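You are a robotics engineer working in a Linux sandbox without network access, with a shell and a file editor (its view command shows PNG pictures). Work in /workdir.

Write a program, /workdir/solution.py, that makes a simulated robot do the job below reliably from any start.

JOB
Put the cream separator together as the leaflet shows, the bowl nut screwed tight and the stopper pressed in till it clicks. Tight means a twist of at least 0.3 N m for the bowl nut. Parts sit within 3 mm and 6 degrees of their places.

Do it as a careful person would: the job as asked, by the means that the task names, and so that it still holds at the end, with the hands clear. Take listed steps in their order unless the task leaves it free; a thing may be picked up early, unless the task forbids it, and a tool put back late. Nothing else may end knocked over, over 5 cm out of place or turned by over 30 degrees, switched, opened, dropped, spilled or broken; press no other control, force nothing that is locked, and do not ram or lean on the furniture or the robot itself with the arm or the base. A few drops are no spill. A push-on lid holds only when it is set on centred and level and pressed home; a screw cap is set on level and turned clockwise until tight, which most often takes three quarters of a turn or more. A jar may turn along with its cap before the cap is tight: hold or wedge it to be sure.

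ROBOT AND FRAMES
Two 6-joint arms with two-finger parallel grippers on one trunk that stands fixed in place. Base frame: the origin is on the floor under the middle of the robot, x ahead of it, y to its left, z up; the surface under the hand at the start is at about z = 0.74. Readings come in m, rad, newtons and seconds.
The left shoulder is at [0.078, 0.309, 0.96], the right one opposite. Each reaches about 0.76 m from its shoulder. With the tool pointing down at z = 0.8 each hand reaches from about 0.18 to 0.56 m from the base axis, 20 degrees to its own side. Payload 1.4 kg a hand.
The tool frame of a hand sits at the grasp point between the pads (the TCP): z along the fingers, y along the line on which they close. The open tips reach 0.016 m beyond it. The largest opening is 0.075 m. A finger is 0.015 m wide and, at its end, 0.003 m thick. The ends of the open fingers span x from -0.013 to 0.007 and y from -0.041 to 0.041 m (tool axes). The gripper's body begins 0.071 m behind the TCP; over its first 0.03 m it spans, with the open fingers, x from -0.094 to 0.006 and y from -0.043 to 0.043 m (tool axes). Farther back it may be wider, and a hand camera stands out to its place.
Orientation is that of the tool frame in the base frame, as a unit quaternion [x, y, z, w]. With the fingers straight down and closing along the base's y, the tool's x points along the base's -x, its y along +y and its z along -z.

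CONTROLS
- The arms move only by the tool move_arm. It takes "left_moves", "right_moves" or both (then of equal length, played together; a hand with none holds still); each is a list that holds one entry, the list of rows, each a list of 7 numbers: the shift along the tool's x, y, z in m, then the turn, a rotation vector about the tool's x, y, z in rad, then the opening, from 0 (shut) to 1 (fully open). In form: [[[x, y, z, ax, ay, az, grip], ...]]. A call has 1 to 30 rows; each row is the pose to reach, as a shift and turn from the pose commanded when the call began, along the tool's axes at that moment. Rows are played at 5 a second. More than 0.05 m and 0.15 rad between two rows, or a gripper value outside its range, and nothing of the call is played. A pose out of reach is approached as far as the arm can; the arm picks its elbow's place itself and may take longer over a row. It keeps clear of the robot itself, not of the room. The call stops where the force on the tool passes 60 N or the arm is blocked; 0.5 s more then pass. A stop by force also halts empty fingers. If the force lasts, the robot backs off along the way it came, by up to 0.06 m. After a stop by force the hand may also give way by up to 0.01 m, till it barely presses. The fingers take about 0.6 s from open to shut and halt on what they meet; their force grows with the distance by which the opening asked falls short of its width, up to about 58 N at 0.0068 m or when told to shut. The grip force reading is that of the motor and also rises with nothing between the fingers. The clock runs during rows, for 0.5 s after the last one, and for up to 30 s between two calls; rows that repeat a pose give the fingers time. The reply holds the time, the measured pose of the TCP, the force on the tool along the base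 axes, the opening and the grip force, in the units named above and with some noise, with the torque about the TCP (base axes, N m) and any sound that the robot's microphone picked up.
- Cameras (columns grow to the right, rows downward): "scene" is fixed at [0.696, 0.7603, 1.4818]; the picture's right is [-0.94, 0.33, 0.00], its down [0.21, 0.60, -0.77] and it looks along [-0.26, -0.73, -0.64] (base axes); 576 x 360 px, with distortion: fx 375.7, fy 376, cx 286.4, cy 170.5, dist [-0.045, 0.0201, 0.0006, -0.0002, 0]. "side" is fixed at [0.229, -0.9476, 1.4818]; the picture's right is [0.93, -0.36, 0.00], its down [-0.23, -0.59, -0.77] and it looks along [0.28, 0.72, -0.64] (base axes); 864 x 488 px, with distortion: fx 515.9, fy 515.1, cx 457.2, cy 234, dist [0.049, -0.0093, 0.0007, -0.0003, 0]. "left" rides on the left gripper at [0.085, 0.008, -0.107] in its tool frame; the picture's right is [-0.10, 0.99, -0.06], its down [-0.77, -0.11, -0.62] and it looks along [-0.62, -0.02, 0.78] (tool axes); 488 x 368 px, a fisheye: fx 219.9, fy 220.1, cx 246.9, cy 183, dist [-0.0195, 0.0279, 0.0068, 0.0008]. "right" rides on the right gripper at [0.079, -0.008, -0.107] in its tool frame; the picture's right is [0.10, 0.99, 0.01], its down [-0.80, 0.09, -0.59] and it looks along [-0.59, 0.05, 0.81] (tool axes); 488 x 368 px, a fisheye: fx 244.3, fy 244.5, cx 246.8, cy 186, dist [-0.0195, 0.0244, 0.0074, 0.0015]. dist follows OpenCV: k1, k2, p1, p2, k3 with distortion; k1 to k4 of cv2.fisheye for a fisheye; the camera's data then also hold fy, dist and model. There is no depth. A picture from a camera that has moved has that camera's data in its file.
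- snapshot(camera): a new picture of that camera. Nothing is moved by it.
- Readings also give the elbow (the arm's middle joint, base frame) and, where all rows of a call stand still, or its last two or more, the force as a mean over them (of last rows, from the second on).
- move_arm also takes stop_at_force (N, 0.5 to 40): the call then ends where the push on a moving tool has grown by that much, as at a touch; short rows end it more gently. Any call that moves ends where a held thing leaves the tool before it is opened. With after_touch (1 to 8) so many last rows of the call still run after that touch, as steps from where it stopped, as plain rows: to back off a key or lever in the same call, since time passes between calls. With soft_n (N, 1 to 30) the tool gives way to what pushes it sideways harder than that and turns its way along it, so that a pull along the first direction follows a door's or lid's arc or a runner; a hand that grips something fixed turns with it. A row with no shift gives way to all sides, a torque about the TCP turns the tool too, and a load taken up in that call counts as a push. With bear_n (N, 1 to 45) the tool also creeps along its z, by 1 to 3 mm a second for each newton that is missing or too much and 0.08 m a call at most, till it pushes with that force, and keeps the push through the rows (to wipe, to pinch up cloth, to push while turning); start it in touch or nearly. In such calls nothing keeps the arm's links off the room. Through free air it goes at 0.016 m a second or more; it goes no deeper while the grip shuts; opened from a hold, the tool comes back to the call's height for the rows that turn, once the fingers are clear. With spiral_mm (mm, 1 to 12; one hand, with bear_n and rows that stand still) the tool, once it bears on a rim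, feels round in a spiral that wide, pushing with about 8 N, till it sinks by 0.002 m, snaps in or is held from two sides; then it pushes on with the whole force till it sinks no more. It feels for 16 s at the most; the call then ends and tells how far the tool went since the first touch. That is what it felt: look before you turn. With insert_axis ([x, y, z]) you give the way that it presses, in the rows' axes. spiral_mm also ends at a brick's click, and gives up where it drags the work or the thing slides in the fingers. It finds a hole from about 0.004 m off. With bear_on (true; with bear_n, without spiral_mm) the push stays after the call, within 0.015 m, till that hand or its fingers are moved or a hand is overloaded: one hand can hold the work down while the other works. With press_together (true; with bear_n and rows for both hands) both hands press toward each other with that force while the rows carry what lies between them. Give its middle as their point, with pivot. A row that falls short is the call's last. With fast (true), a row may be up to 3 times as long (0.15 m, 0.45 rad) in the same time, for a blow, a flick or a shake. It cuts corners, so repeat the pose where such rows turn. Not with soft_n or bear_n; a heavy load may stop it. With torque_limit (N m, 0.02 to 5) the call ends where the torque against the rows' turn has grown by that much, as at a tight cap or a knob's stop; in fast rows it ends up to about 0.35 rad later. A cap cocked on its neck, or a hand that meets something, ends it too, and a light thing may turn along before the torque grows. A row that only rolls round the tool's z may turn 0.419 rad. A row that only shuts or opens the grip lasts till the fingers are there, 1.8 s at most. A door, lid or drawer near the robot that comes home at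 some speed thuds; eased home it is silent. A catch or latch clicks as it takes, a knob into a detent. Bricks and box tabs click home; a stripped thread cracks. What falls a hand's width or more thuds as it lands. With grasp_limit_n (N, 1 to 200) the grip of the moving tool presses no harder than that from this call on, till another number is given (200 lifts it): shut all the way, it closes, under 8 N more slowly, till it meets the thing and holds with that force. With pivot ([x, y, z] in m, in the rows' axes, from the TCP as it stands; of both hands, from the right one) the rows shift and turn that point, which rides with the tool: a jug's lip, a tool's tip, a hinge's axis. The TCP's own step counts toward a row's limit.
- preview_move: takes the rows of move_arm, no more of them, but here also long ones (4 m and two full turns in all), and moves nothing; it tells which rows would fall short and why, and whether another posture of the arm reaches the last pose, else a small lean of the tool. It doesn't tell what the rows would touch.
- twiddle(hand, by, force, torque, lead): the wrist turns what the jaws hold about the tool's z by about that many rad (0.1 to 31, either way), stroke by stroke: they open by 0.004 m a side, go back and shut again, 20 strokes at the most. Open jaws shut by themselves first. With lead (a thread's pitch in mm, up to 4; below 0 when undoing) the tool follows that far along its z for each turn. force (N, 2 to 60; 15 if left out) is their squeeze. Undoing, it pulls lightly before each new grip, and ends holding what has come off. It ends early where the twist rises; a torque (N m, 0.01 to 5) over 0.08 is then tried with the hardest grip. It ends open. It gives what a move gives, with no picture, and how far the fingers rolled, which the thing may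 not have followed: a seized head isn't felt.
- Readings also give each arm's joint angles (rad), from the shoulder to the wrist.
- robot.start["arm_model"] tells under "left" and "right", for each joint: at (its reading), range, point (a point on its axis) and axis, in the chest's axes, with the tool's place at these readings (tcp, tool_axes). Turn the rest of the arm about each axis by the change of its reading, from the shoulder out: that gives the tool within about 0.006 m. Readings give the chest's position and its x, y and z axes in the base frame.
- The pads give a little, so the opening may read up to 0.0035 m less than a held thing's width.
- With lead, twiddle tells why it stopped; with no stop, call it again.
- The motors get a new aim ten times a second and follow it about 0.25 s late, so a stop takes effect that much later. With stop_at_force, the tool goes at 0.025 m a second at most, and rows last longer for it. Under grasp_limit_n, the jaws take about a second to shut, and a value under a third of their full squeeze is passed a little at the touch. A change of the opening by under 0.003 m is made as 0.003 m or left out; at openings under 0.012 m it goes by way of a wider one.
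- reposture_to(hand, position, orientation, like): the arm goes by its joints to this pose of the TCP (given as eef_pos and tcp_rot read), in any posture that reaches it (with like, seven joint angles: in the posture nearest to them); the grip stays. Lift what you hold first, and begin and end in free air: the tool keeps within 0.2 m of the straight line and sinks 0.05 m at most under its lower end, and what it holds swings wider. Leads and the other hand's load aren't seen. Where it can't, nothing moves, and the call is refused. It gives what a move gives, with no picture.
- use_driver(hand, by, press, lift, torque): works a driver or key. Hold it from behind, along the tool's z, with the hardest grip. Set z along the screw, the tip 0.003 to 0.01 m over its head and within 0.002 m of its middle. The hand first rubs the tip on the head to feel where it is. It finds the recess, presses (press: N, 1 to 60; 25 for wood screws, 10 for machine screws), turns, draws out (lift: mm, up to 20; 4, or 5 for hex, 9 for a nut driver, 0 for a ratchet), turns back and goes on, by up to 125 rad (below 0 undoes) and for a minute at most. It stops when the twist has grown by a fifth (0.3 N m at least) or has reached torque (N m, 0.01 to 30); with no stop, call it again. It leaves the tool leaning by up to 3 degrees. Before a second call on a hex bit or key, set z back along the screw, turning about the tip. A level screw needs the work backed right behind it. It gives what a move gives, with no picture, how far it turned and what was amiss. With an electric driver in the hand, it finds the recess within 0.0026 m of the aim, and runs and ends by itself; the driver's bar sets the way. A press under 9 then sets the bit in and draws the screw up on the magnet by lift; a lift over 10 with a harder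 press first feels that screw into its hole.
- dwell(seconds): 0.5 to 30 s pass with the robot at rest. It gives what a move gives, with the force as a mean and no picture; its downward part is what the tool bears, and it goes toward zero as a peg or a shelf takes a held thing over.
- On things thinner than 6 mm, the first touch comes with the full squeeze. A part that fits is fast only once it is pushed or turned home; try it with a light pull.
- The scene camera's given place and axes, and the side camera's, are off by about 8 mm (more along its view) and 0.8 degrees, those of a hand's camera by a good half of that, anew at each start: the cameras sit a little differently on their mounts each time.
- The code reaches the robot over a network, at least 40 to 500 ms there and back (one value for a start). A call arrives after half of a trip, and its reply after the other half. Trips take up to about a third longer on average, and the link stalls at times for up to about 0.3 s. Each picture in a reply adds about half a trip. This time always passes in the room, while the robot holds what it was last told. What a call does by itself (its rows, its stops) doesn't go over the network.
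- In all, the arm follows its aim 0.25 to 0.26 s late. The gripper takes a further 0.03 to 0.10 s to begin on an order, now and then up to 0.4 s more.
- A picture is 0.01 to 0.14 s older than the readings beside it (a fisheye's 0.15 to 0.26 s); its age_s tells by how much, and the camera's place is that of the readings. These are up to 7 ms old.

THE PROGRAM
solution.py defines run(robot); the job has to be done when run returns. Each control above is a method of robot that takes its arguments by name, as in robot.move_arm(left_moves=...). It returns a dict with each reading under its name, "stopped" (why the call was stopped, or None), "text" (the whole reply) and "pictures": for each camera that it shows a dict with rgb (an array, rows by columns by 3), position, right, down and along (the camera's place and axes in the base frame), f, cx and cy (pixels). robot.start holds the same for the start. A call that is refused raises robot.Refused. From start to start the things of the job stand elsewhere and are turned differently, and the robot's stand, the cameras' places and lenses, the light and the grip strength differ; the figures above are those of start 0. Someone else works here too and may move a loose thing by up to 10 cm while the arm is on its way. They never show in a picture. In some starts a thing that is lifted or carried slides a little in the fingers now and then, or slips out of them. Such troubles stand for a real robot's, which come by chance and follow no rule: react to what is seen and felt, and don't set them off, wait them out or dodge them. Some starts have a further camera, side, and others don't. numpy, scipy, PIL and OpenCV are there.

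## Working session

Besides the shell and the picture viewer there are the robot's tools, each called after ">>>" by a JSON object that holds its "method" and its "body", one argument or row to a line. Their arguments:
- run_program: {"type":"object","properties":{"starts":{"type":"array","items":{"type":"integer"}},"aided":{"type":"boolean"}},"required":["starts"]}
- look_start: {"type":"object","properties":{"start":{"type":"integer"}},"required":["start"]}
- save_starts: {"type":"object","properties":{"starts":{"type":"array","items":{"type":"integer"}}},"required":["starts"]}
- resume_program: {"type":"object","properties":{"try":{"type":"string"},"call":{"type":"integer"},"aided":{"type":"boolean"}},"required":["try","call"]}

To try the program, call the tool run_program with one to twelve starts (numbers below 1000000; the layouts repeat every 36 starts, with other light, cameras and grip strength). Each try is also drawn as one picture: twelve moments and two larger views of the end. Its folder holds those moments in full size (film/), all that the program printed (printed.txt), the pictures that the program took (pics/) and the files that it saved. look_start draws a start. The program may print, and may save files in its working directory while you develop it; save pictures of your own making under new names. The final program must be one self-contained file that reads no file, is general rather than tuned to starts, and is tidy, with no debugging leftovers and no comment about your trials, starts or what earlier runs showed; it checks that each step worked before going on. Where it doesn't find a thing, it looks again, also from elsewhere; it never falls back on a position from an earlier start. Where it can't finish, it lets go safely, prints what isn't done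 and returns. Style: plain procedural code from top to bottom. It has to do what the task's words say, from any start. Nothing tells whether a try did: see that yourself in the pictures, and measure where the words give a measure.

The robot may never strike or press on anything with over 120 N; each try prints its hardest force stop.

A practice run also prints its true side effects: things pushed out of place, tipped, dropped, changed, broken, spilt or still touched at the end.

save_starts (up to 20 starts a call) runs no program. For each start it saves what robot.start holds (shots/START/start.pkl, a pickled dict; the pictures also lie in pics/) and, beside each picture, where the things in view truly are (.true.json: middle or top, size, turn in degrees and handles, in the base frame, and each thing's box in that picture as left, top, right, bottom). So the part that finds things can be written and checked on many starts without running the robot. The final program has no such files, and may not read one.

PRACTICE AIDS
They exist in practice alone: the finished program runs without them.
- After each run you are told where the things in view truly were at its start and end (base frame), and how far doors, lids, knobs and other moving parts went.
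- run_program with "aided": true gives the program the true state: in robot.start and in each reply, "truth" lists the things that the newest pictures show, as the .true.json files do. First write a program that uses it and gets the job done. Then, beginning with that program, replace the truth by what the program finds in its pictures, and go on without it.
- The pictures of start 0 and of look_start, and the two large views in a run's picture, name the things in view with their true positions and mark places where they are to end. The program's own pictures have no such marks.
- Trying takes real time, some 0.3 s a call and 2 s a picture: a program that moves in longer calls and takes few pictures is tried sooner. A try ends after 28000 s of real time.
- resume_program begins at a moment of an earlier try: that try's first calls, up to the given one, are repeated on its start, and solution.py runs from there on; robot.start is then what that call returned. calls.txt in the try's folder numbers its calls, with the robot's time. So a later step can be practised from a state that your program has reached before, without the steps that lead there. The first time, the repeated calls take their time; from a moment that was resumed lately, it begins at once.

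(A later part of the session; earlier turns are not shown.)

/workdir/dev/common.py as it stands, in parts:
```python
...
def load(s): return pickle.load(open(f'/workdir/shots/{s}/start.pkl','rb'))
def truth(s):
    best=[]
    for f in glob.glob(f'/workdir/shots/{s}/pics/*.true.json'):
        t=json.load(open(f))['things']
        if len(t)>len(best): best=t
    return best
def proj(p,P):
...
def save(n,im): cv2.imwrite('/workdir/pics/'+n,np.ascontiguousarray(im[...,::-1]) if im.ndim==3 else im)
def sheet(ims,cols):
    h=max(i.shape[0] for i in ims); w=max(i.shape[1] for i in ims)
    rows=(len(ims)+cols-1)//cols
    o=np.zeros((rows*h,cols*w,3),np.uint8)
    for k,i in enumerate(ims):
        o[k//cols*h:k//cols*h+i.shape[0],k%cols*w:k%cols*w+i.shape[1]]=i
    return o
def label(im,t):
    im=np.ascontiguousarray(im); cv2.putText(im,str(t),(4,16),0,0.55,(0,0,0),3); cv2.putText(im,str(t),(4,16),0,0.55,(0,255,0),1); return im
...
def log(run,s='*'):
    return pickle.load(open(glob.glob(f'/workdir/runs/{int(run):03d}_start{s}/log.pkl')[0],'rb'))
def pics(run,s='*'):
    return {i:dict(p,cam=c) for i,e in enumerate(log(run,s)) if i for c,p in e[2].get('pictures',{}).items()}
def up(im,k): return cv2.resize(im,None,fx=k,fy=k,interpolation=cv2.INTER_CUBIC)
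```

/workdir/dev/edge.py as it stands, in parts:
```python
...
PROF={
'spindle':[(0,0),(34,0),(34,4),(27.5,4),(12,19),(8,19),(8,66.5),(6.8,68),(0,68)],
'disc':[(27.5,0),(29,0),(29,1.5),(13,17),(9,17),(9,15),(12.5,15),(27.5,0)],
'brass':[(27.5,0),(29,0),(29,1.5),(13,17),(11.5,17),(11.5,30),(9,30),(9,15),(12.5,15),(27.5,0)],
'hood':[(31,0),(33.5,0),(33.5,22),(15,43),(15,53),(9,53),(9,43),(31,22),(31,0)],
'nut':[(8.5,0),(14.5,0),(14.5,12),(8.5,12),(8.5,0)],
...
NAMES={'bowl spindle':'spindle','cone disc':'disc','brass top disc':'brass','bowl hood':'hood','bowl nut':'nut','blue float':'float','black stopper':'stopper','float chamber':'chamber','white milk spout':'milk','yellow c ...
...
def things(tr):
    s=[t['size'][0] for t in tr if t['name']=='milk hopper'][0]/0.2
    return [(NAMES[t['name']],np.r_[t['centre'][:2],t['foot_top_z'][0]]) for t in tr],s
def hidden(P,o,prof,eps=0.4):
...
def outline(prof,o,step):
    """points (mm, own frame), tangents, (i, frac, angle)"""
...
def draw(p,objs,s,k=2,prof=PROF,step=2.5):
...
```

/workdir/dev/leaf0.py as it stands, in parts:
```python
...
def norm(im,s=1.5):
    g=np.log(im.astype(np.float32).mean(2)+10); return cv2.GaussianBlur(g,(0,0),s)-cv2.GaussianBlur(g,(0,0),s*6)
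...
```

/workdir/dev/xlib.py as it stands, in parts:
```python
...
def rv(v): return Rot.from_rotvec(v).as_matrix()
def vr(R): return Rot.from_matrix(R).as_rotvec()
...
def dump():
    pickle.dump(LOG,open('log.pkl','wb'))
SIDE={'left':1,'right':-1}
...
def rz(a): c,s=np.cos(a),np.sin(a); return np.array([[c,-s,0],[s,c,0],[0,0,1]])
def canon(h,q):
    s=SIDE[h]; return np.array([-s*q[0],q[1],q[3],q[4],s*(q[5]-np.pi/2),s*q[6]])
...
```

View /workdir/pics/a.png

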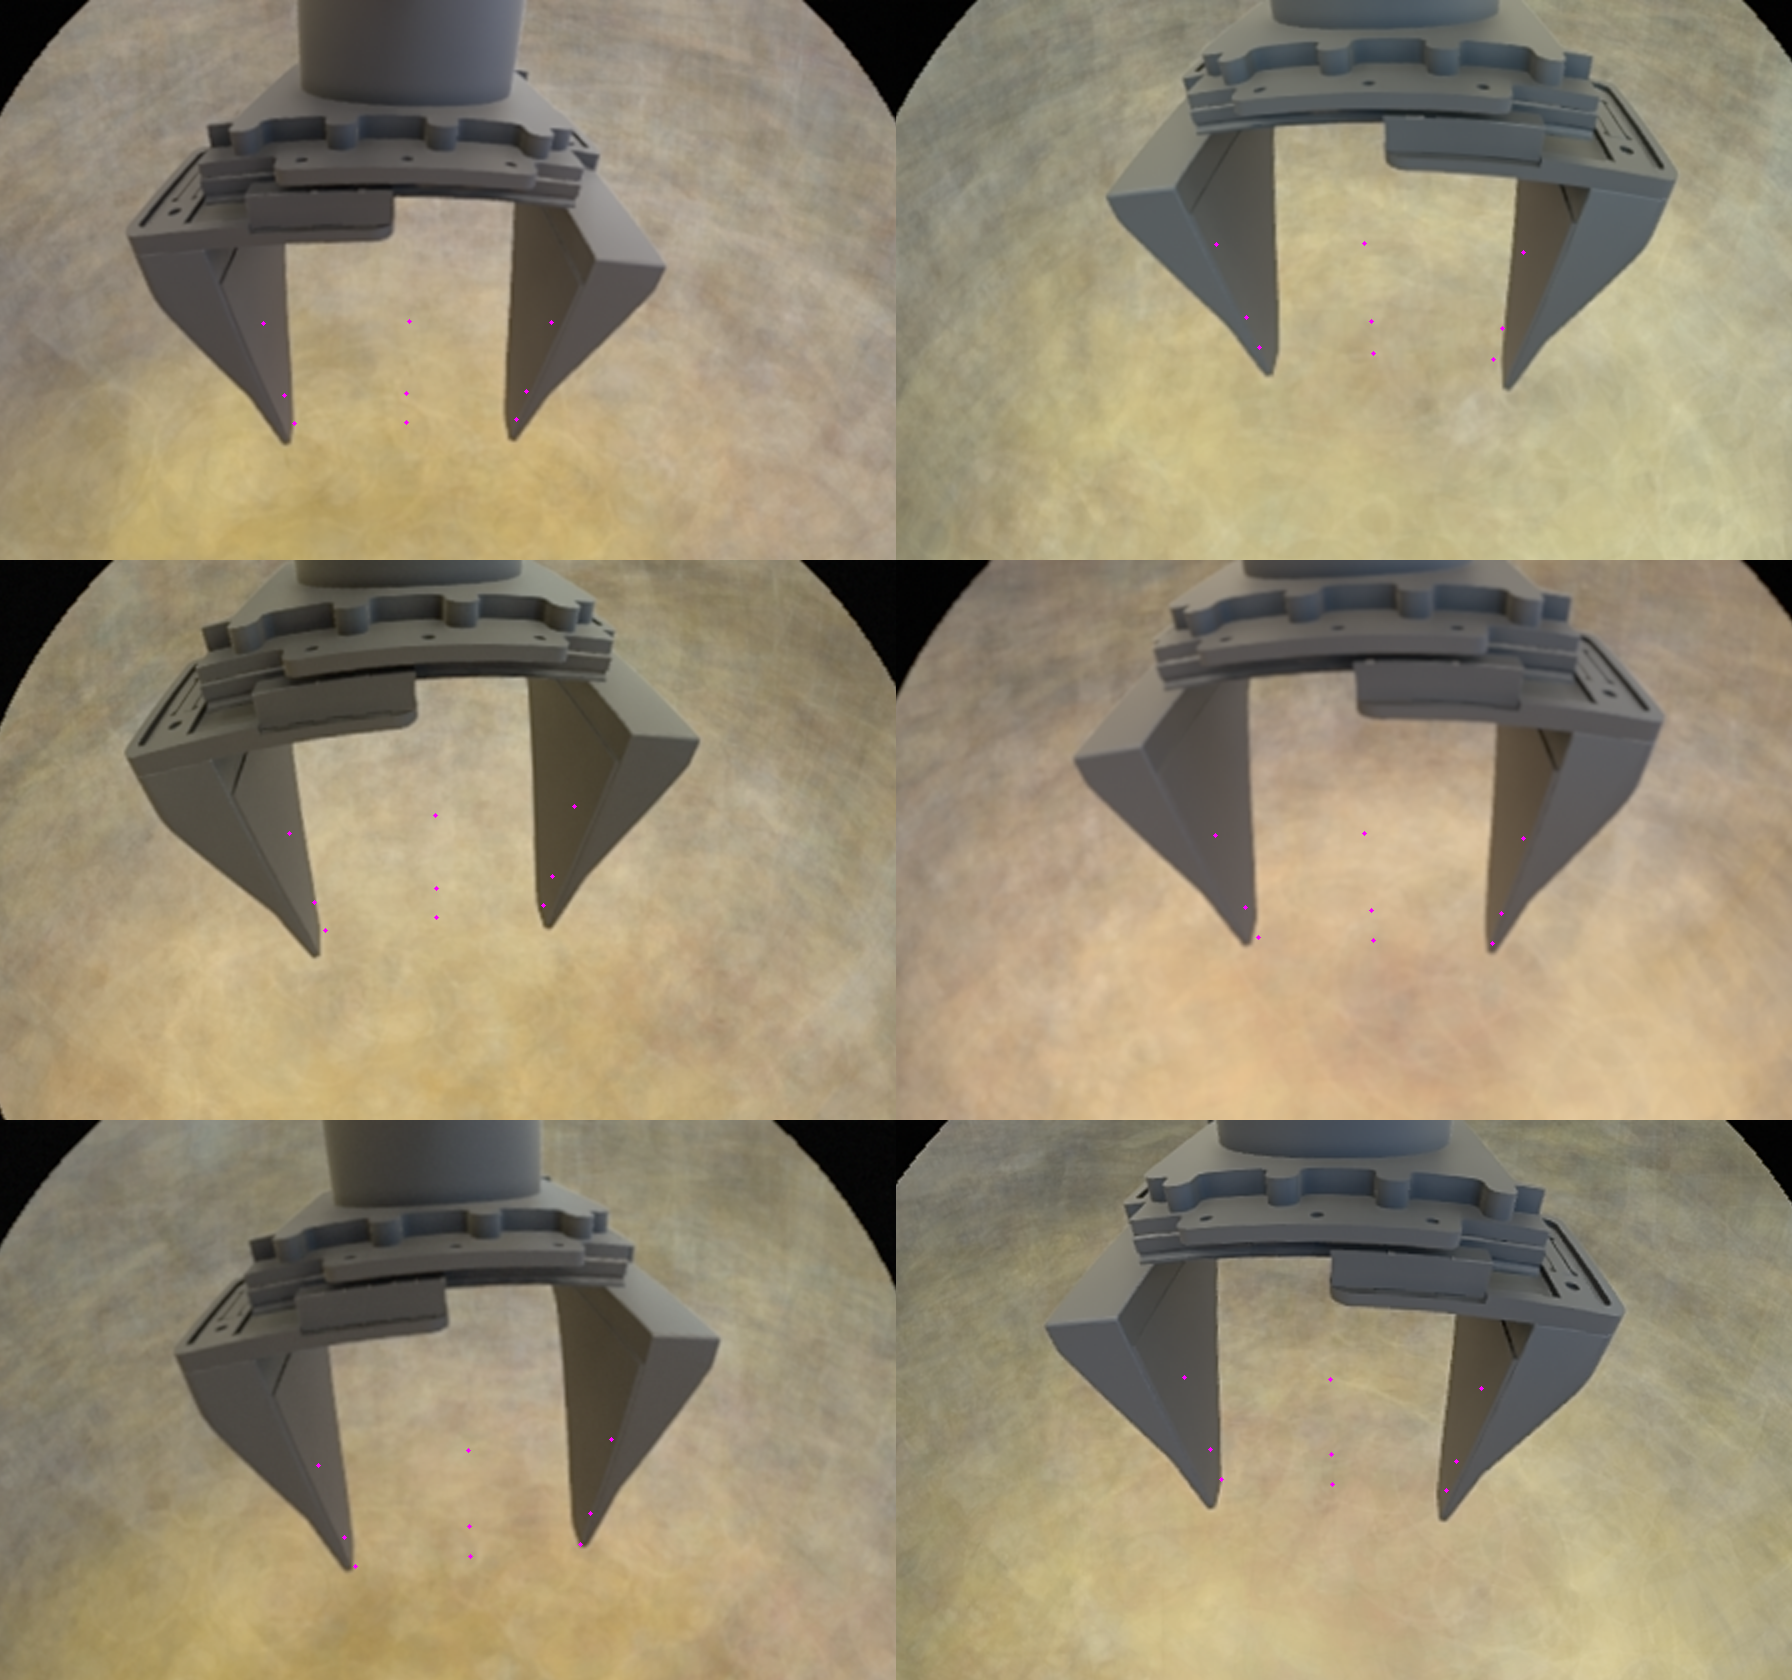

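```bash
cd /workdir/dev; python3 - <<'E'
s=open('edge.py').read()
s=s.replace("""    return [(NAMES[t['name']],np.r_[t['centre'][:2],t['foot_top_z'][0]]) for t in tr],s""",
"""    return [(NAMES[t['name']],np.r_[t['centre'][:2],t['foot_top_z'][0]]-('spout' in t['name'])*s*0.0366*rz(np.radians(t['yaw']))[:,0]) for t in tr],s""")
s+='''
def prep(p,mask=None):
    im=np.sqrt(p['rgb'].astype(np.float32)+12)*22
    im=cv2.GaussianBlur(im,(0,0),0.6); p['im']=im
    gx=cv2.Sobel(im,-1,1,0)/8; gy=cv2.Sobel(im,-1,0,1)/8
    xx,xy,yy=(gx*gx).mean(2),(gx*gy).mean(2),(gy*gy).mean(2)
    E=[]
    for k in range(12):
        c,s=np.cos(k*np.pi/12),np.sin(k*np.pi/12)
        a=c*c*xx+2*c*s*xy+s*s*yy; t=xx+yy
        e=((a/(t+1e-6))**3-0.31)*t/(t+9)/0.69
        if mask is not None: e[mask]=0
        E.append(e)
    p['E']=np.array(E,np.float32); p['mask']=mask if mask is not None else np.zeros(im.shape[:2],bool)
    return p
def campose(p,x):
    R=rv(x[3:]); q=dict(p); q['position']=p['position']+x[:3]
    for k in('right','down','along'): q[k]=R@p[k]
    return q
def visible(p,objs,s,prof=PROF,px=3.0):
    out=[]
    for k,(n,c) in enumerate(objs):
        o=(p['position']-c)/s*1000; D=np.linalg.norm(o)
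        if -o@p['along']/D<0.2: out.append(None); continue
        P,T,I=outline(prof[n],o,px*D/p['f']); W=c+P*s/1000
        uv=proj(p,W); h,w=p['mask'].shape
        ok=(uv[:,0]>2)&(uv[:,0]<w-3)&(uv[:,1]>2)&(uv[:,1]<h-3)
        ok[ok]=~p['mask'][uv[ok,1].round().astype(int),uv[ok,0].round().astype(int)]
        for j,(m,e) in enumerate(objs):
            if j==k or not ok.any(): continue
            pr=np.array(prof[m]); rad=np.hypot(pr[:,0].max(),pr[:,1].max()/2)/1000*s; ce=e+[0,0,pr[:,1].max()/2000*s]
            d=W-p['position']; d/=np.linalg.norm(d,axis=1)[:,None]
            near=ok&(np.linalg.norm(np.cross(d,ce-p['position']),axis=1)<rad)
            if near.any(): ok[near]=~hidden((W[near]-e)/s*1000,(p['position']-e)/s*1000,pr)
        out.append((W[ok],T[ok],I[ok]) if ok.sum()>12 else None)
    return out
def normals(p,W,T):
    uv=proj(p,W); t=proj(p,W+T*2e-4)-uv; t/=np.linalg.norm(t,axis=1)[:,None]+1e-12
    return uv,np.c_[-t[:,1],t[:,0]]
def smap(p,uv,n,R):
    E=np.pad(p['E'],((0,0),(R,R),(R,R))); k=np.round(np.arctan2(n[:,1],n[:,0])/np.pi*12).astype(int)%12
    S=np.zeros((2*R+1,2*R+1),np.float32)
    for kk,(u,v) in zip(k,uv.round().astype(int)): S+=E[kk,v:v+2*R+1,u:u+2*R+1]
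    return S/len(k)
def edges(p,uv,n,R,sig):
    t=np.arange(-R-.5,R+.51,0.5); tg=np.c_[n[:,1],-n[:,0]]
    A=0
    for o in(-1,0,1):
        q=(uv[:,None]+t[None,:,None]*n[:,None]+o*tg[:,None]).astype(np.float32)
        A=A+cv2.remap(p['im'],q[...,0],q[...,1],cv2.INTER_CUBIC,borderMode=cv2.BORDER_REPLICATE)/3
    g=np.sqrt(((A[:,2:]-A[:,:-2])**2).mean(2)); t=t[1:-1]
    c=g[:,1:-1]; pk=(c>=g[:,:-2])&(c>g[:,2:])&(c>2.0)
    sc=np.where(pk,c/(c+5)*np.exp(-.5*(t[1:-1]/sig)**2),0); i=sc.argmax(1); a=np.arange(len(i))
    l,m,r=g[a,i],g[a,i+1],g[a,i+2]
    d=t[i+1]+0.25*(l-r)/np.minimum(l-2*m+r,-1e-6)
    return np.where(pk[a,i],d,0),np.where(pk[a,i],m/(m+5),0)
def jac(p,W):
    uv=proj(p,W); return np.stack([(proj(p,W+e*1e-5)-uv)/1e-5 for e in np.eye(3)],-1)
def gripmask(A):
    A=A.astype(np.float32); m=A.mean(0).mean(2); g=np.array([np.abs(cv2.Laplacian(cv2.GaussianBlur(a.mean(2),(0,0),1.5),-1)) for a in A])
    bg=np.median(m[40:150,150:350]); k=(m<bg*0.72).astype(np.uint8)
    k=cv2.morphologyEx(k,cv2.MORPH_CLOSE,np.ones((9,9)))
    return cv2.dilate(k,np.ones((7,7)))>0
def coarse(p,objs,s,prof=PROF,R=36):
    V=visible(p,objs,s,prof); M=[]
    for v in V:
        if v is None or len(v[0])<25: continue
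        uv,n=normals(p,v[0],v[1]); S=smap(p,uv,n,R); M.append((v[0].mean(0),S,min(len(uv),150)**.5))
    if len(M)<2: return None
    C=np.array([m[0] for m in M]); J=jac(p,C); Jr=np.cross(J,(C-p['position'])[:,None]); J6=np.concatenate([-J,Jr],2)
    g=np.radians(np.arange(-7,7.1,0.5)); H=np.stack(np.meshgrid(g,g,g),-1).reshape(-1,3); tot=0
    for (c,S,w),j in zip(M,Jr):
        D=cv2.dilate(S,np.ones((7,7))); d=np.clip((H@j.T).round().astype(int)+R,0,2*R); tot=tot+w*np.maximum(D[d[:,1],d[:,0]],0)**2
    x=np.r_[0,0,0,H[tot.argmax()]]
    for it,sg in enumerate((6,4,3)):
        A=[np.diag([1/.012]*3+[1/.06]*3)]; b=[np.zeros(6)]
        for (c,S,w),j in zip(M,J6):
            d=j@x; yy,xx=np.mgrid[-R:R+1,-R:R+1]; Q=S*np.exp(-((xx-d[0])**2+(yy-d[1])**2)/2/sg**2)
            i=np.unravel_index(Q.argmax(),Q.shape); e=np.array([xx[i],yy[i]]); ww=S[i]*w/8/(1+(np.linalg.norm(e-d)/sg*2)**2)**.5
            A.append(j*ww); b.append(e*ww)
        x=np.linalg.lstsq(np.vstack(A),np.concatenate(b),rcond=None)[0]
    return campose(p,x)
def refine(p,objs,s,prof=PROF,sigs=(3,2.5,2,1.5,1,1)):
    for it,sg in enumerate(sigs):
        if it%3==0:
            V=[v for v in visible(p,objs,s,prof) if v]; W=np.vstack([v[0] for v in V]); T=np.vstack([v[1] for v in V])
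        uv,n=normals(p,W,T); d,w=edges(p,uv,n,np.ceil(2*sg),sg)
        j=np.einsum('ni,nij->nj',n,jac(p,W)); A=np.c_[-j,np.cross(j,W-p['position'])]; x=np.zeros(6)
        for _ in range(4):
            r=d-A@x; ww=w/(1+(r/(0.4*sg))**2); Hh=A.T@(A*ww[:,None]); x=np.linalg.solve(Hh+np.diag([1e4]*3+[1e3]*3),A.T@(ww*d))
        p=campose(p,x)
    p['fit']=((abs(r)<0.7)&(w>0)).mean(); p['n']=len(r); p['cov']=np.linalg.inv(Hh)
    return p
'''
open('edge.py','w').write(s)
E
cat > c1.py <<'E'
from edge import *
import sys,time
for st in (3,1,4):
    P=pics(6,st); O,s=things(truth(st)); L=log(6,st); out={}
    O=[o for o in O if o[0] not in('milk','cream')]
    for h in SIDE:
        ks=[k for k in P if P[k]['cam']==h]; m=gripmask(np.array([P[k]['rgb'] for k in ks[:45]]))
        for k in ks:
            p=prep(P[k],m); q=coarse(p,O,s)
            if q is None: continue
            q=refine(q,O,s); del q['E'],p['E'],p['im'],q['im']
            q['given']={a:P[k][a] for a in('position','right','down','along')}; r=L[k-1][2]
            q['q']=canon(h,r[h+'_joint angles']); q['tcp']=np.array(r[h+'_eef_pos']); q['R']=Rot.from_quat(r[h+'_tcp_rot']).as_matrix(); q['cmd']=L[k-1][3][h]
            out[k]=q
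            R0=np.array([p[a] for a in('right','down','along')]).T; R1=np.array([q[a] for a in('right','down','along')]).T
            if st==3 and k in ks[:14]: print(st,h,k,q['q'].round(2),'dp',((q['position']-p['position'])*1e3).round(1),'dr',np.degrees(vr(R1@R0.T)).round(2),round(q['fit'],2),q['n'])
    pickle.dump(out,open(f'cal{st}.pkl','wb'))
E
time python3 c1.py; python3 -c "
from edge import *
ims=[]
for st,ks in((3,(4,60,80,100)),(1,(10,85))):
    P=pickle.load(open(f'cal{st}.pkl','rb')); O,s=things(truth(st)); K=list(P)
    ims+=[label(draw(P[K[k]],O,s)[::-1,::-1][200:,50:-50],K[k]) for k in ks]
save('a.png',sheet(ims,2))
"
```

```text
3 left 5 [-0.27  0.51  1.52  0.72 -0.29  0.86] dp [-1.2  3.   3.3] dr [ 1.36  0.85 -0.49] 0.56 770
3 left 8 [-0.06  0.36  1.59  1.24 -0.22  0.24] dp [ 1.2 -0.5  8.3] dr [ 0.73  0.62 -0.86] 0.72 1450
3 left 11 [-0.57 -0.11  2.29  0.47  0.43  0.81] dp [-5.   2.2  2.9] dr [ 1.93  0.96 -0.99] 0.62 1209
3 left 14 [-0.35  0.73  1.13  1.21  0.14  0.15] dp [-1.1 -0.5  8.4] dr [ 1.14  1.17 -1.26] 0.6 1026
3 left 17 [-0.63  0.37  1.62  1.    0.29 -0.52] dp [ 2.3 -0.5  9.5] dr [ 2.08  1.84 -0.85] 0.62 808
3 left 20 [-0.63  0.47  1.38  1.25  0.06 -0.5 ] dp [3.4 1.  9.4] dr [ 1.91  1.2  -0.93] 0.65 613
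3 left 23 [ 0.76 -0.07  1.96  1.14 -0.3  -0.01] dp [-4.  -5.   7.9] dr [-0.41  0.67 -1.  ] 0.74 861
3 left 26 [ 0.43 -0.08  1.92  1.01 -0.08  0.26] dp [-5.  -5.7  7.7] dr [ 0.21  1.1  -0.88] 0.72 774
3 left 29 [-0.17  0.25  1.72  0.72 -0.01  0.08] dp [-6.1  1.3  4. ] dr [ 0.89  0.88 -0.68] 0.54 772
3 left 32 [-0.45 -0.12  2.22  0.8   0.43 -0.62] dp [-0.4 -2.4  9.2] dr [ 1.72  1.61 -0.59] 0.73 1148
3 left 35 [ 0.19  0.56  1.11  1.31  0.03 -0.14] dp [ 1.6 -1.2  9.7] dr [-0.19  2.2  -1.12] 0.63 753
3 left 38 [ 0.03  0.53  1.33  1.13 -0.07  0.82] dp [-1.8 -2.6  6.1] dr [ 1.1   1.22 -0.88] 0.74 865
3 left 41 [ 0.07  0.41  1.42  1.33  0.19 -0.04] dp [ 0.2 -3.9 10.6] dr [ 0.18  1.33 -1.16] 0.69 1182
3 left 44 [-0.73  0.    1.95  1.17  0.1  -0.47] dp [ 3.2  0.5 11.1] dr [ 2.03  0.86 -0.95] 0.72 785
3 right 204 [ 0.18 -0.21  2.19  0.69  0.2  -0.55] dp [-4.2 -6.6  6.2] dr [-1.67  1.07  2.85] 0.58 1080
3 right 207 [ 0.79  0.24  1.76  0.86 -0.21 -0.71] dp [ 0.5 -9.5  7. ] dr [-3.17  1.34  3.33] 0.59 1066
3 right 210 [-0.31 -0.25  2.34  0.81  0.18  0.46] dp [-2.1 -0.   3.2] dr [1.16 0.93 3.23] 0.6 754
3 right 213 [-0.06 -0.46  2.29  1.06  0.05 -0.74] dp [-4.3  1.2  5.2] dr [-0.58  1.72  3.32] 0.62 629
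3 right 216 [0.48 0.17 1.96 0.73 0.31 0.08] dp [ 0.8 -7.1  5.4] dr [-1.93 -0.14  2.39] 0.43 1135
3 right 219 [0.25 0.55 1.27 1.09 0.07 0.49] dp [ 2.8 -6.7  9. ] dr [-0.19  1.9   3.49] 0.65 1119
3 right 222 [ 0.9  -0.9   2.74  0.82 -0.29  0.7 ] dp [ 2.7 -6.5  3.8] dr [-3.16  0.92  3.21] 0.6 771
3 right 225 [ 0.86 -0.31  2.33  0.71  0.1   0.6 ] dp [ 5.9 -8.5  5.7] dr [-2.85  0.09  3.3 ] 0.47 999
3 right 228 [ 0.89  0.39  1.63  1.13 -0.19 -0.36] dp [ 6.  -6.  10.6] dr [-2.47  1.74  3.79] 0.55 1009
3 right 231 [ 0.72 -0.24  2.26  0.72 -0.01 -0.99] dp [  2.1 -12.5   3.6] dr [-2.71  0.95  3.51] 0.71 929
3 right 234 [ 0.28 -0.03  2.08  0.71 -0.18  1.02] dp [1.2 1.1 6.8] dr [-1.51  2.7   3.51] 0.56 621
3 right 237 [ 0.4  -0.03  2.12  0.89 -0.09  1.14] dp [ 3.6 -2.   7. ] dr [-1.11  2.43  3.38] 0.57 688
3 right 240 [ 0.83  0.59  1.31  1.07 -0.18  0.5 ] dp [ 7.  -7.2  9.3] dr [-2.58  1.85  3.54] 0.63 667
3 right 243 [-0.26 -0.76  2.6   0.9   0.3   1.37] dp [-0.8 -0.8  0.3] dr [0.29 1.16 3.31] 0.56 847
real	1m7.455s
user	1m5.078s
sys	0m1.164s
```

View /workdir/pics/a.png

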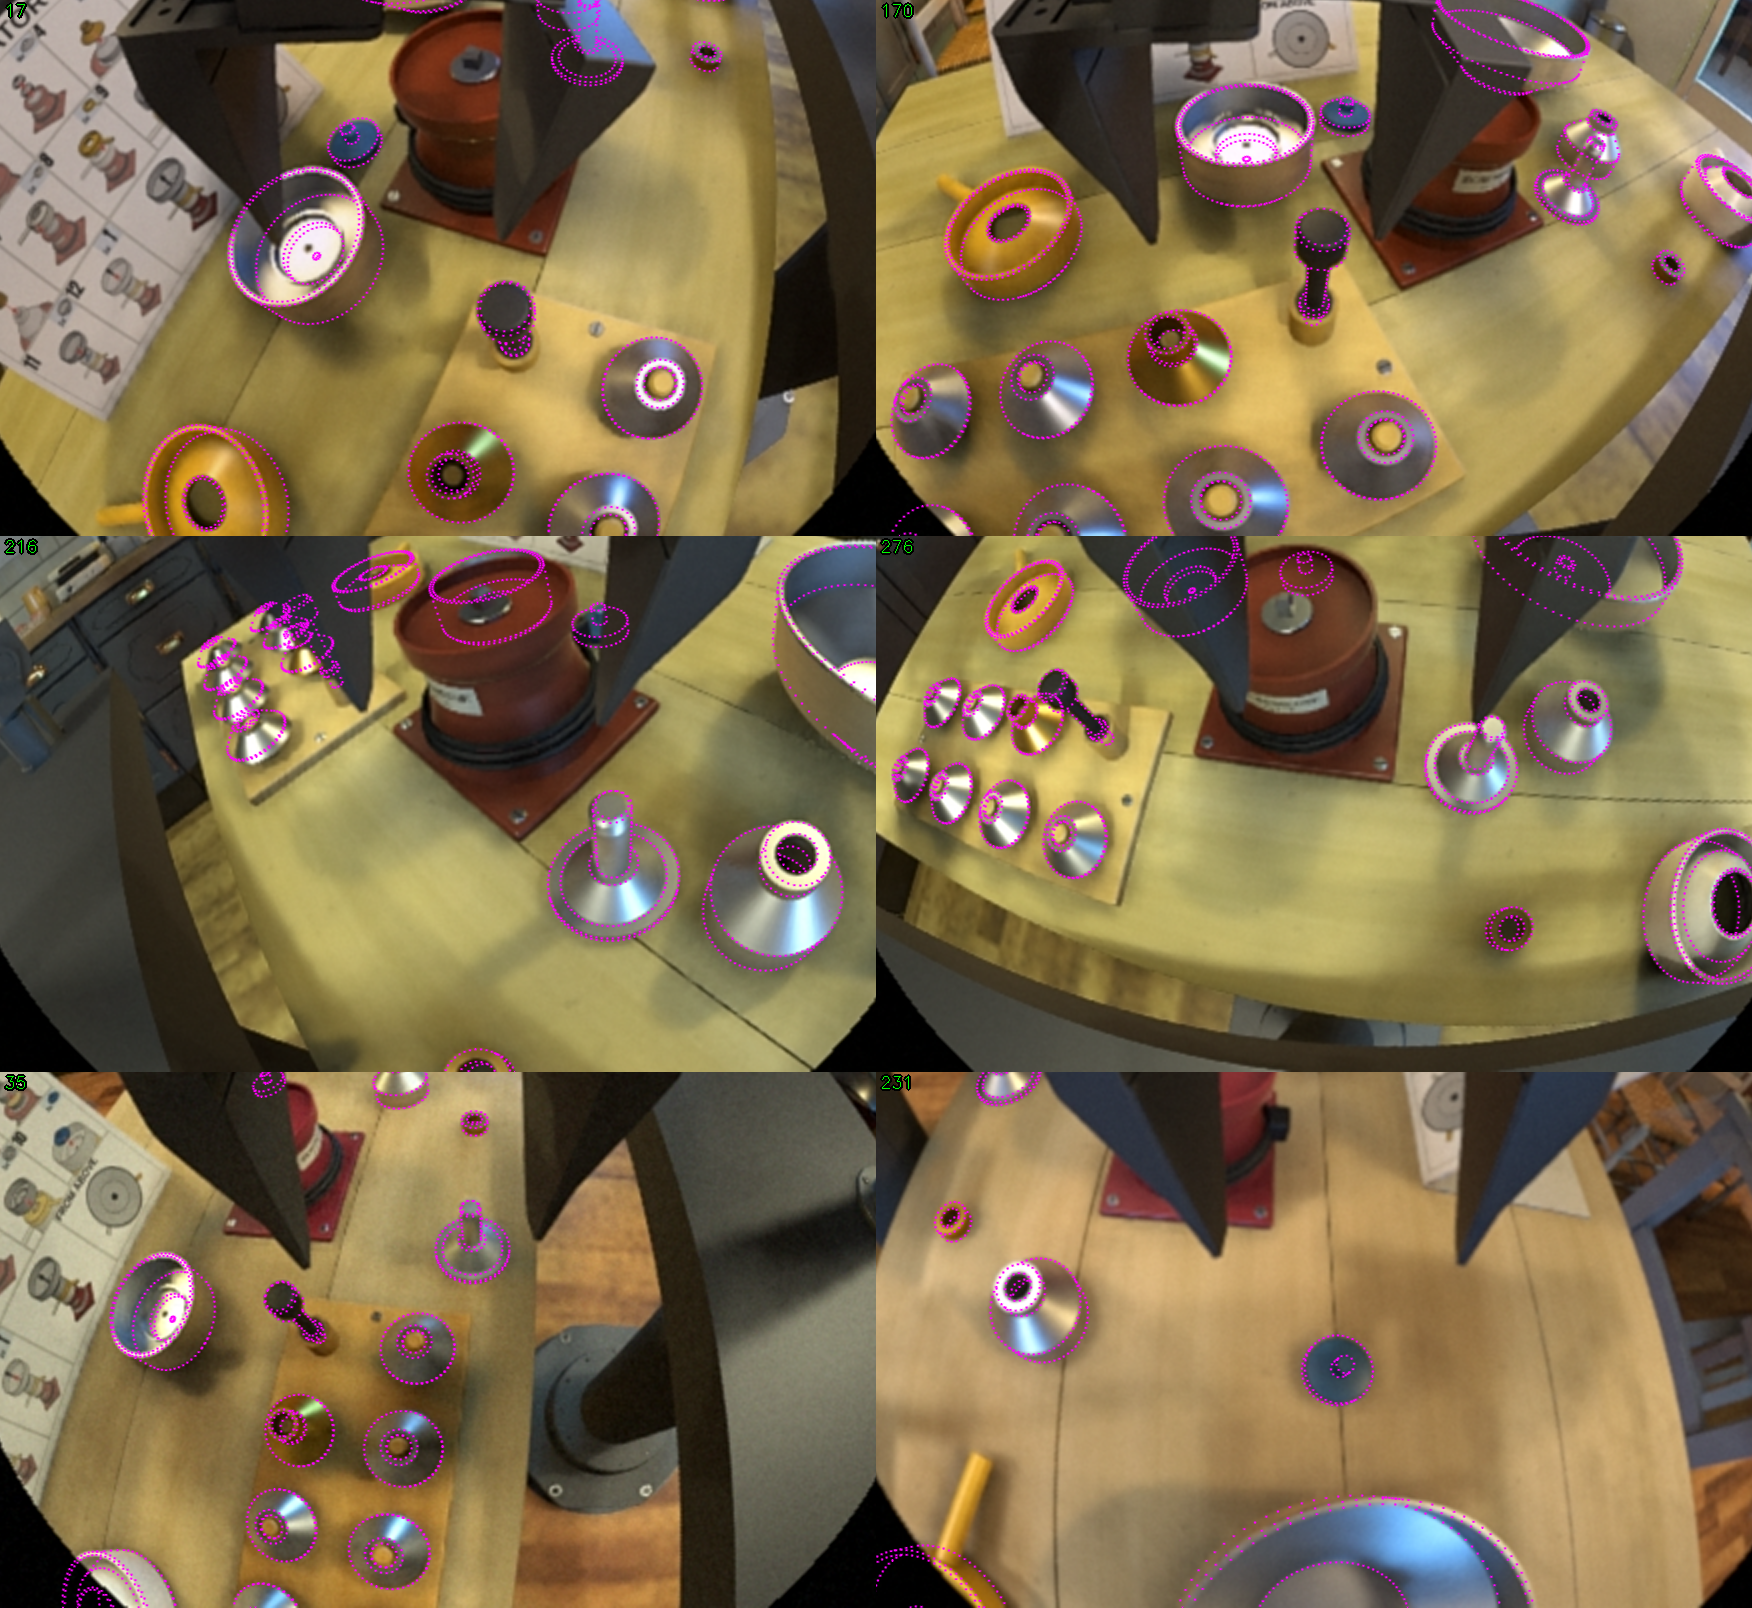

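```bash
cd /workdir/dev; cat > c2.py <<'E'
from edge import *
import sys
def grads(p):
    im=cv2.GaussianBlur(np.sqrt(p['rgb'].astype(np.float32)+12)*22,(0,0),0.4); im=up(im,2)
    gx=cv2.Sobel(im,-1,1,0)/4; gy=cv2.Sobel(im,-1,0,1)/4
    xx,xy,yy=(gx*gx).mean(2),(gx*gy).mean(2),(gy*gy).mean(2); t=xx+yy
    a=0.5*np.arctan2(2*xy,xx-yy); Y,X=np.mgrid[:t.shape[0],:t.shape[1]].astype(np.float32)
    m=np.sqrt(t); l=cv2.remap(m,X+np.cos(a),Y+np.sin(a),1); r=cv2.remap(m,X-np.cos(a),Y-np.sin(a),1)
    w=(m>=l)&(m>=r); w=w*t/(t+16); w[up(p['mask'].astype(np.float32),2)>.5]=0
    return np.dstack([w*np.cos(2*a),w*np.sin(2*a)]).astype(np.float32)
def circ(p,Gd,C,Rr,na=90):
    A=np.arange(na)*2*np.pi/na; U=np.c_[np.cos(A),np.sin(A),0*A]
    uv=proj(p,C[:,None]+Rr[:,None,None]*U); t=np.roll(uv,1,1)-np.roll(uv,-1,1); a=np.arctan2(t[...,0],-t[...,1])
    uv=((uv+.5)*2-.5).astype(np.float32); g=cv2.remap(Gd,uv[...,0],uv[...,1],1)
    m=np.hypot(g[...,0],g[...,1]); c=(g[...,0]*np.cos(2*a)+g[...,1]*np.sin(2*a))/(m+1e-6)
    return (m*np.maximum(c,0)**8).mean(1)
if __name__=='__main__':
    B={}
    for st,g in((3,[0.425,-0.01]),(1,[0.475,-0.09]),(4,[0.495,0.025])):
        P=[p for p in pickle.load(open(f'cal{st}.pkl','rb')).values()]; P=[p for p in P[:45]+P[76:121] if p['fit']>0.6 and p['n']>600][::2]; O,s=things(truth(st)); z=O[0][1][2]
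        Gs=[grads(p) for p in P]; c=np.r_[g,z+0.095*s]
        for e,d in((0.021,0.003),(0.003,0.0005)):
            a=np.arange(-e,e+1e-6,d); C=np.stack(np.meshgrid(a,a,a),-1).reshape(-1,3)+c
            S=sum(circ(p,G,C,np.full(len(C),0.055*s),60) for p,G in zip(P,Gs)); c=C[S.argmax()]
        print(st,c,(c[2]-z)/s,s,(c-O[-1][1])/s); B[st]=np.r_[c[:2],z]
    pickle.dump(B,open('base.pkl','wb'))
E
python3 c2.py
cat > c3.py <<'E'
from c2 import *
B=pickle.load(open('base.pkl','rb')); ACC={}
RNG={'base':(76,116),'spindle':(38,72),'disc':(32,22),'brass':(32,34),'hood':(38,57),'nut':(18,16),'float':(28,28),'stopper':(16,87),'chamber':(59,50),'milk':(59,52),'cream':(59,34),'hopper':(104,85)}
for st in(3,1,4):
    P=[p for p in pickle.load(open(f'cal{st}.pkl','rb')).values()]; P=[p for p in P[:46]+P[76:122] if p['fit']>0.55 and p['n']>500]; O,s=things(truth(st)); O.append(('base',B[st]))
    Gs=[grads(p) for p in P]
    for n,c in O[:1]+O[4:5]+O[7:]:
        rm,zm=RNG[n]; d=0.5 if rm<70 else 0.75; Z,Rr=np.mgrid[-4:zm:d,0:rm:d]; C=c+np.outer(Z.ravel(),[0,0,s/1000])
        sc=[]
        for p in P:
            u,v=proj(p,c+[0,0,zm/1500]).round().astype(int)
            sc.append(np.linalg.norm(c-p['position']) if 20<u<468 and 20<v<348 and not p['mask'][v,u] else 9)
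        for i in np.argsort(sc)[:14]:
            if sc[i]<0.5: ACC[n]=ACC.get(n,0)+circ(P[i],Gs[i],C,Rr.ravel()*s/1000,60).reshape(Z.shape)/sc[i]
pickle.dump(ACC,open('acc.pkl','wb'))
E
time python3 c3.py
cat > c4.py <<'E'
from edge import *
ACC=pickle.load(open('acc.pkl','rb')); out=np.zeros((1500,1800,3),np.uint8); x=y=0; hm=0
for n in('base','hopper','spindle','stopper','chamber','milk','cream','hood','float','disc','brass','nut'):
    A=ACC[n]; d=0.75 if n in('base','hopper') else 0.5; k=7*d
    A=(A/A.max()).astype(np.float32); pk=np.argwhere((A==cv2.dilate(A,np.ones((5,5))))&(A>0.3)); pk=sorted(pk,key=lambda q:-A[q[0],q[1]])[:14]
    print(n,' '.join('(%.1f,%.1f|%.1f)'%(j*d,i*d-4,A[i,j]) for i,j in pk))
    im=cv2.applyColorMap((np.clip(up(A,k),0,1)*255).astype(np.uint8),cv2.COLORMAP_INFERNO)[...,::-1].copy()
    for r in range(0,120,10):
        for z in range(0,120,10): cv2.circle(im,(int(r*7+k/2),int((z+4)*7+k/2)),1,(0,255,0),-1)
    im=label(im[::-1],n)
    if x+im.shape[1]>1800: x=0; y+=hm; hm=0
    im=im[:1500-y]; out[y:y+im.shape[0],x:x+im.shape[1]]=im; x+=im.shape[1]+6; hm=max(hm,im.shape[0]+4)
save('a.png',out)
E
python3 c4.py
```

```text
3 [ 0.423  -0.006   0.8558] 0.1035714285714286 1.0499999999999998 [ 0.0571 -0.1495  0.0798]
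1 [ 0.481  -0.114   0.8294] 0.1041891891891893 0.9249999999999999 [ 0.0768 -0.1784  0.0804]
4 [0.506  0.007  0.8427] 0.1028124999999999 0.96 [ 0.0781 -0.1688  0.0799]
base (51.8,104.0|1.0) (15.8,97.2|0.9) (54.8,102.5|0.8) (51.8,94.2|0.7) (55.5,91.2|0.6) (48.8,97.2|0.6) (63.8,28.2|0.6) (63.0,32.0|0.6) (54.8,38.0|0.5) (56.2,33.5|0.5) (57.0,31.2|0.5) (63.0,35.8|0.5) (57.8,41.0|0.5) (60.8,38.0|0.5)
hopper (7.5,25.2|1.0) (96.8,81.5|0.9) (99.8,80.8|0.9) (53.2,10.2|0.9) (100.5,44.0|0.7) (12.0,24.5|0.6) (10.5,22.2|0.6) (96.8,46.2|0.5) (11.2,9.5|0.5) (93.0,50.0|0.4) (88.5,53.0|0.4)
spindle (34.0,5.0|1.0) (27.0,4.5|0.9) (7.0,68.0|0.6) (12.5,19.5|0.5) (9.0,65.5|0.4) (9.0,19.5|0.4)
stopper (10.0,17.0|1.0) (11.5,81.5|0.7) (14.0,16.5|0.5) (11.5,67.0|0.5) (5.0,19.0|0.3)
chamber (55.5,46.5|1.0) (3.0,19.5|0.9) (51.5,46.0|0.8) (28.5,22.5|0.7) (30.5,26.0|0.7) (25.5,20.0|0.6) (26.5,18.5|0.6) (27.5,25.0|0.6) (53.5,49.5|0.4) (32.0,23.0|0.4) (28.5,15.5|0.4) (31.0,21.0|0.4) (30.0,19.0|0.4) (28.0,29.0|0.4)
milk (22.5,48.0|1.0) (51.5,43.0|1.0) (55.5,43.0|0.8) (55.0,41.0|0.7) (54.5,45.0|0.7) (25.0,50.0|0.7) (55.0,6.5|0.6) (45.5,30.5|0.4) (43.0,33.0|0.4) (41.0,31.0|0.4) (41.5,35.5|0.4) (49.0,26.5|0.4) (49.0,35.5|0.4) (39.5,34.5|0.4)
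cream (51.5,30.5|1.0) (18.0,25.0|0.8) (56.0,31.0|0.7) (54.0,33.5|0.5) (56.0,8.5|0.4) (46.5,17.5|0.4) (51.5,13.0|0.4) (41.0,20.5|0.3) (48.5,26.5|0.3) (49.0,21.5|0.3)
hood (16.0,53.0|1.0) (9.0,53.0|1.0) (33.5,23.0|0.7) (16.0,43.5|0.3)
float (23.5,9.5|1.0) (5.0,24.5|0.4) (7.0,22.5|0.4) (7.0,13.5|0.4)
disc (9.5,17.5|1.0) (7.0,19.5|1.0) (29.0,0.5|1.0) (14.0,16.5|0.8)
brass (9.5,30.5|1.0) (29.0,1.5|0.9) (5.5,22.5|0.8) (12.0,30.0|0.6) (13.5,18.0|0.3)
nut (9.0,12.0|1.0) (14.5,11.5|0.8) (14.5,0.5|0.6) (15.0,2.5|0.5) (12.0,-4.0|0.3) (8.5,1.5|0.3)
real	0m59.845s
user	1m30.820s
sys	0m2.295s
```

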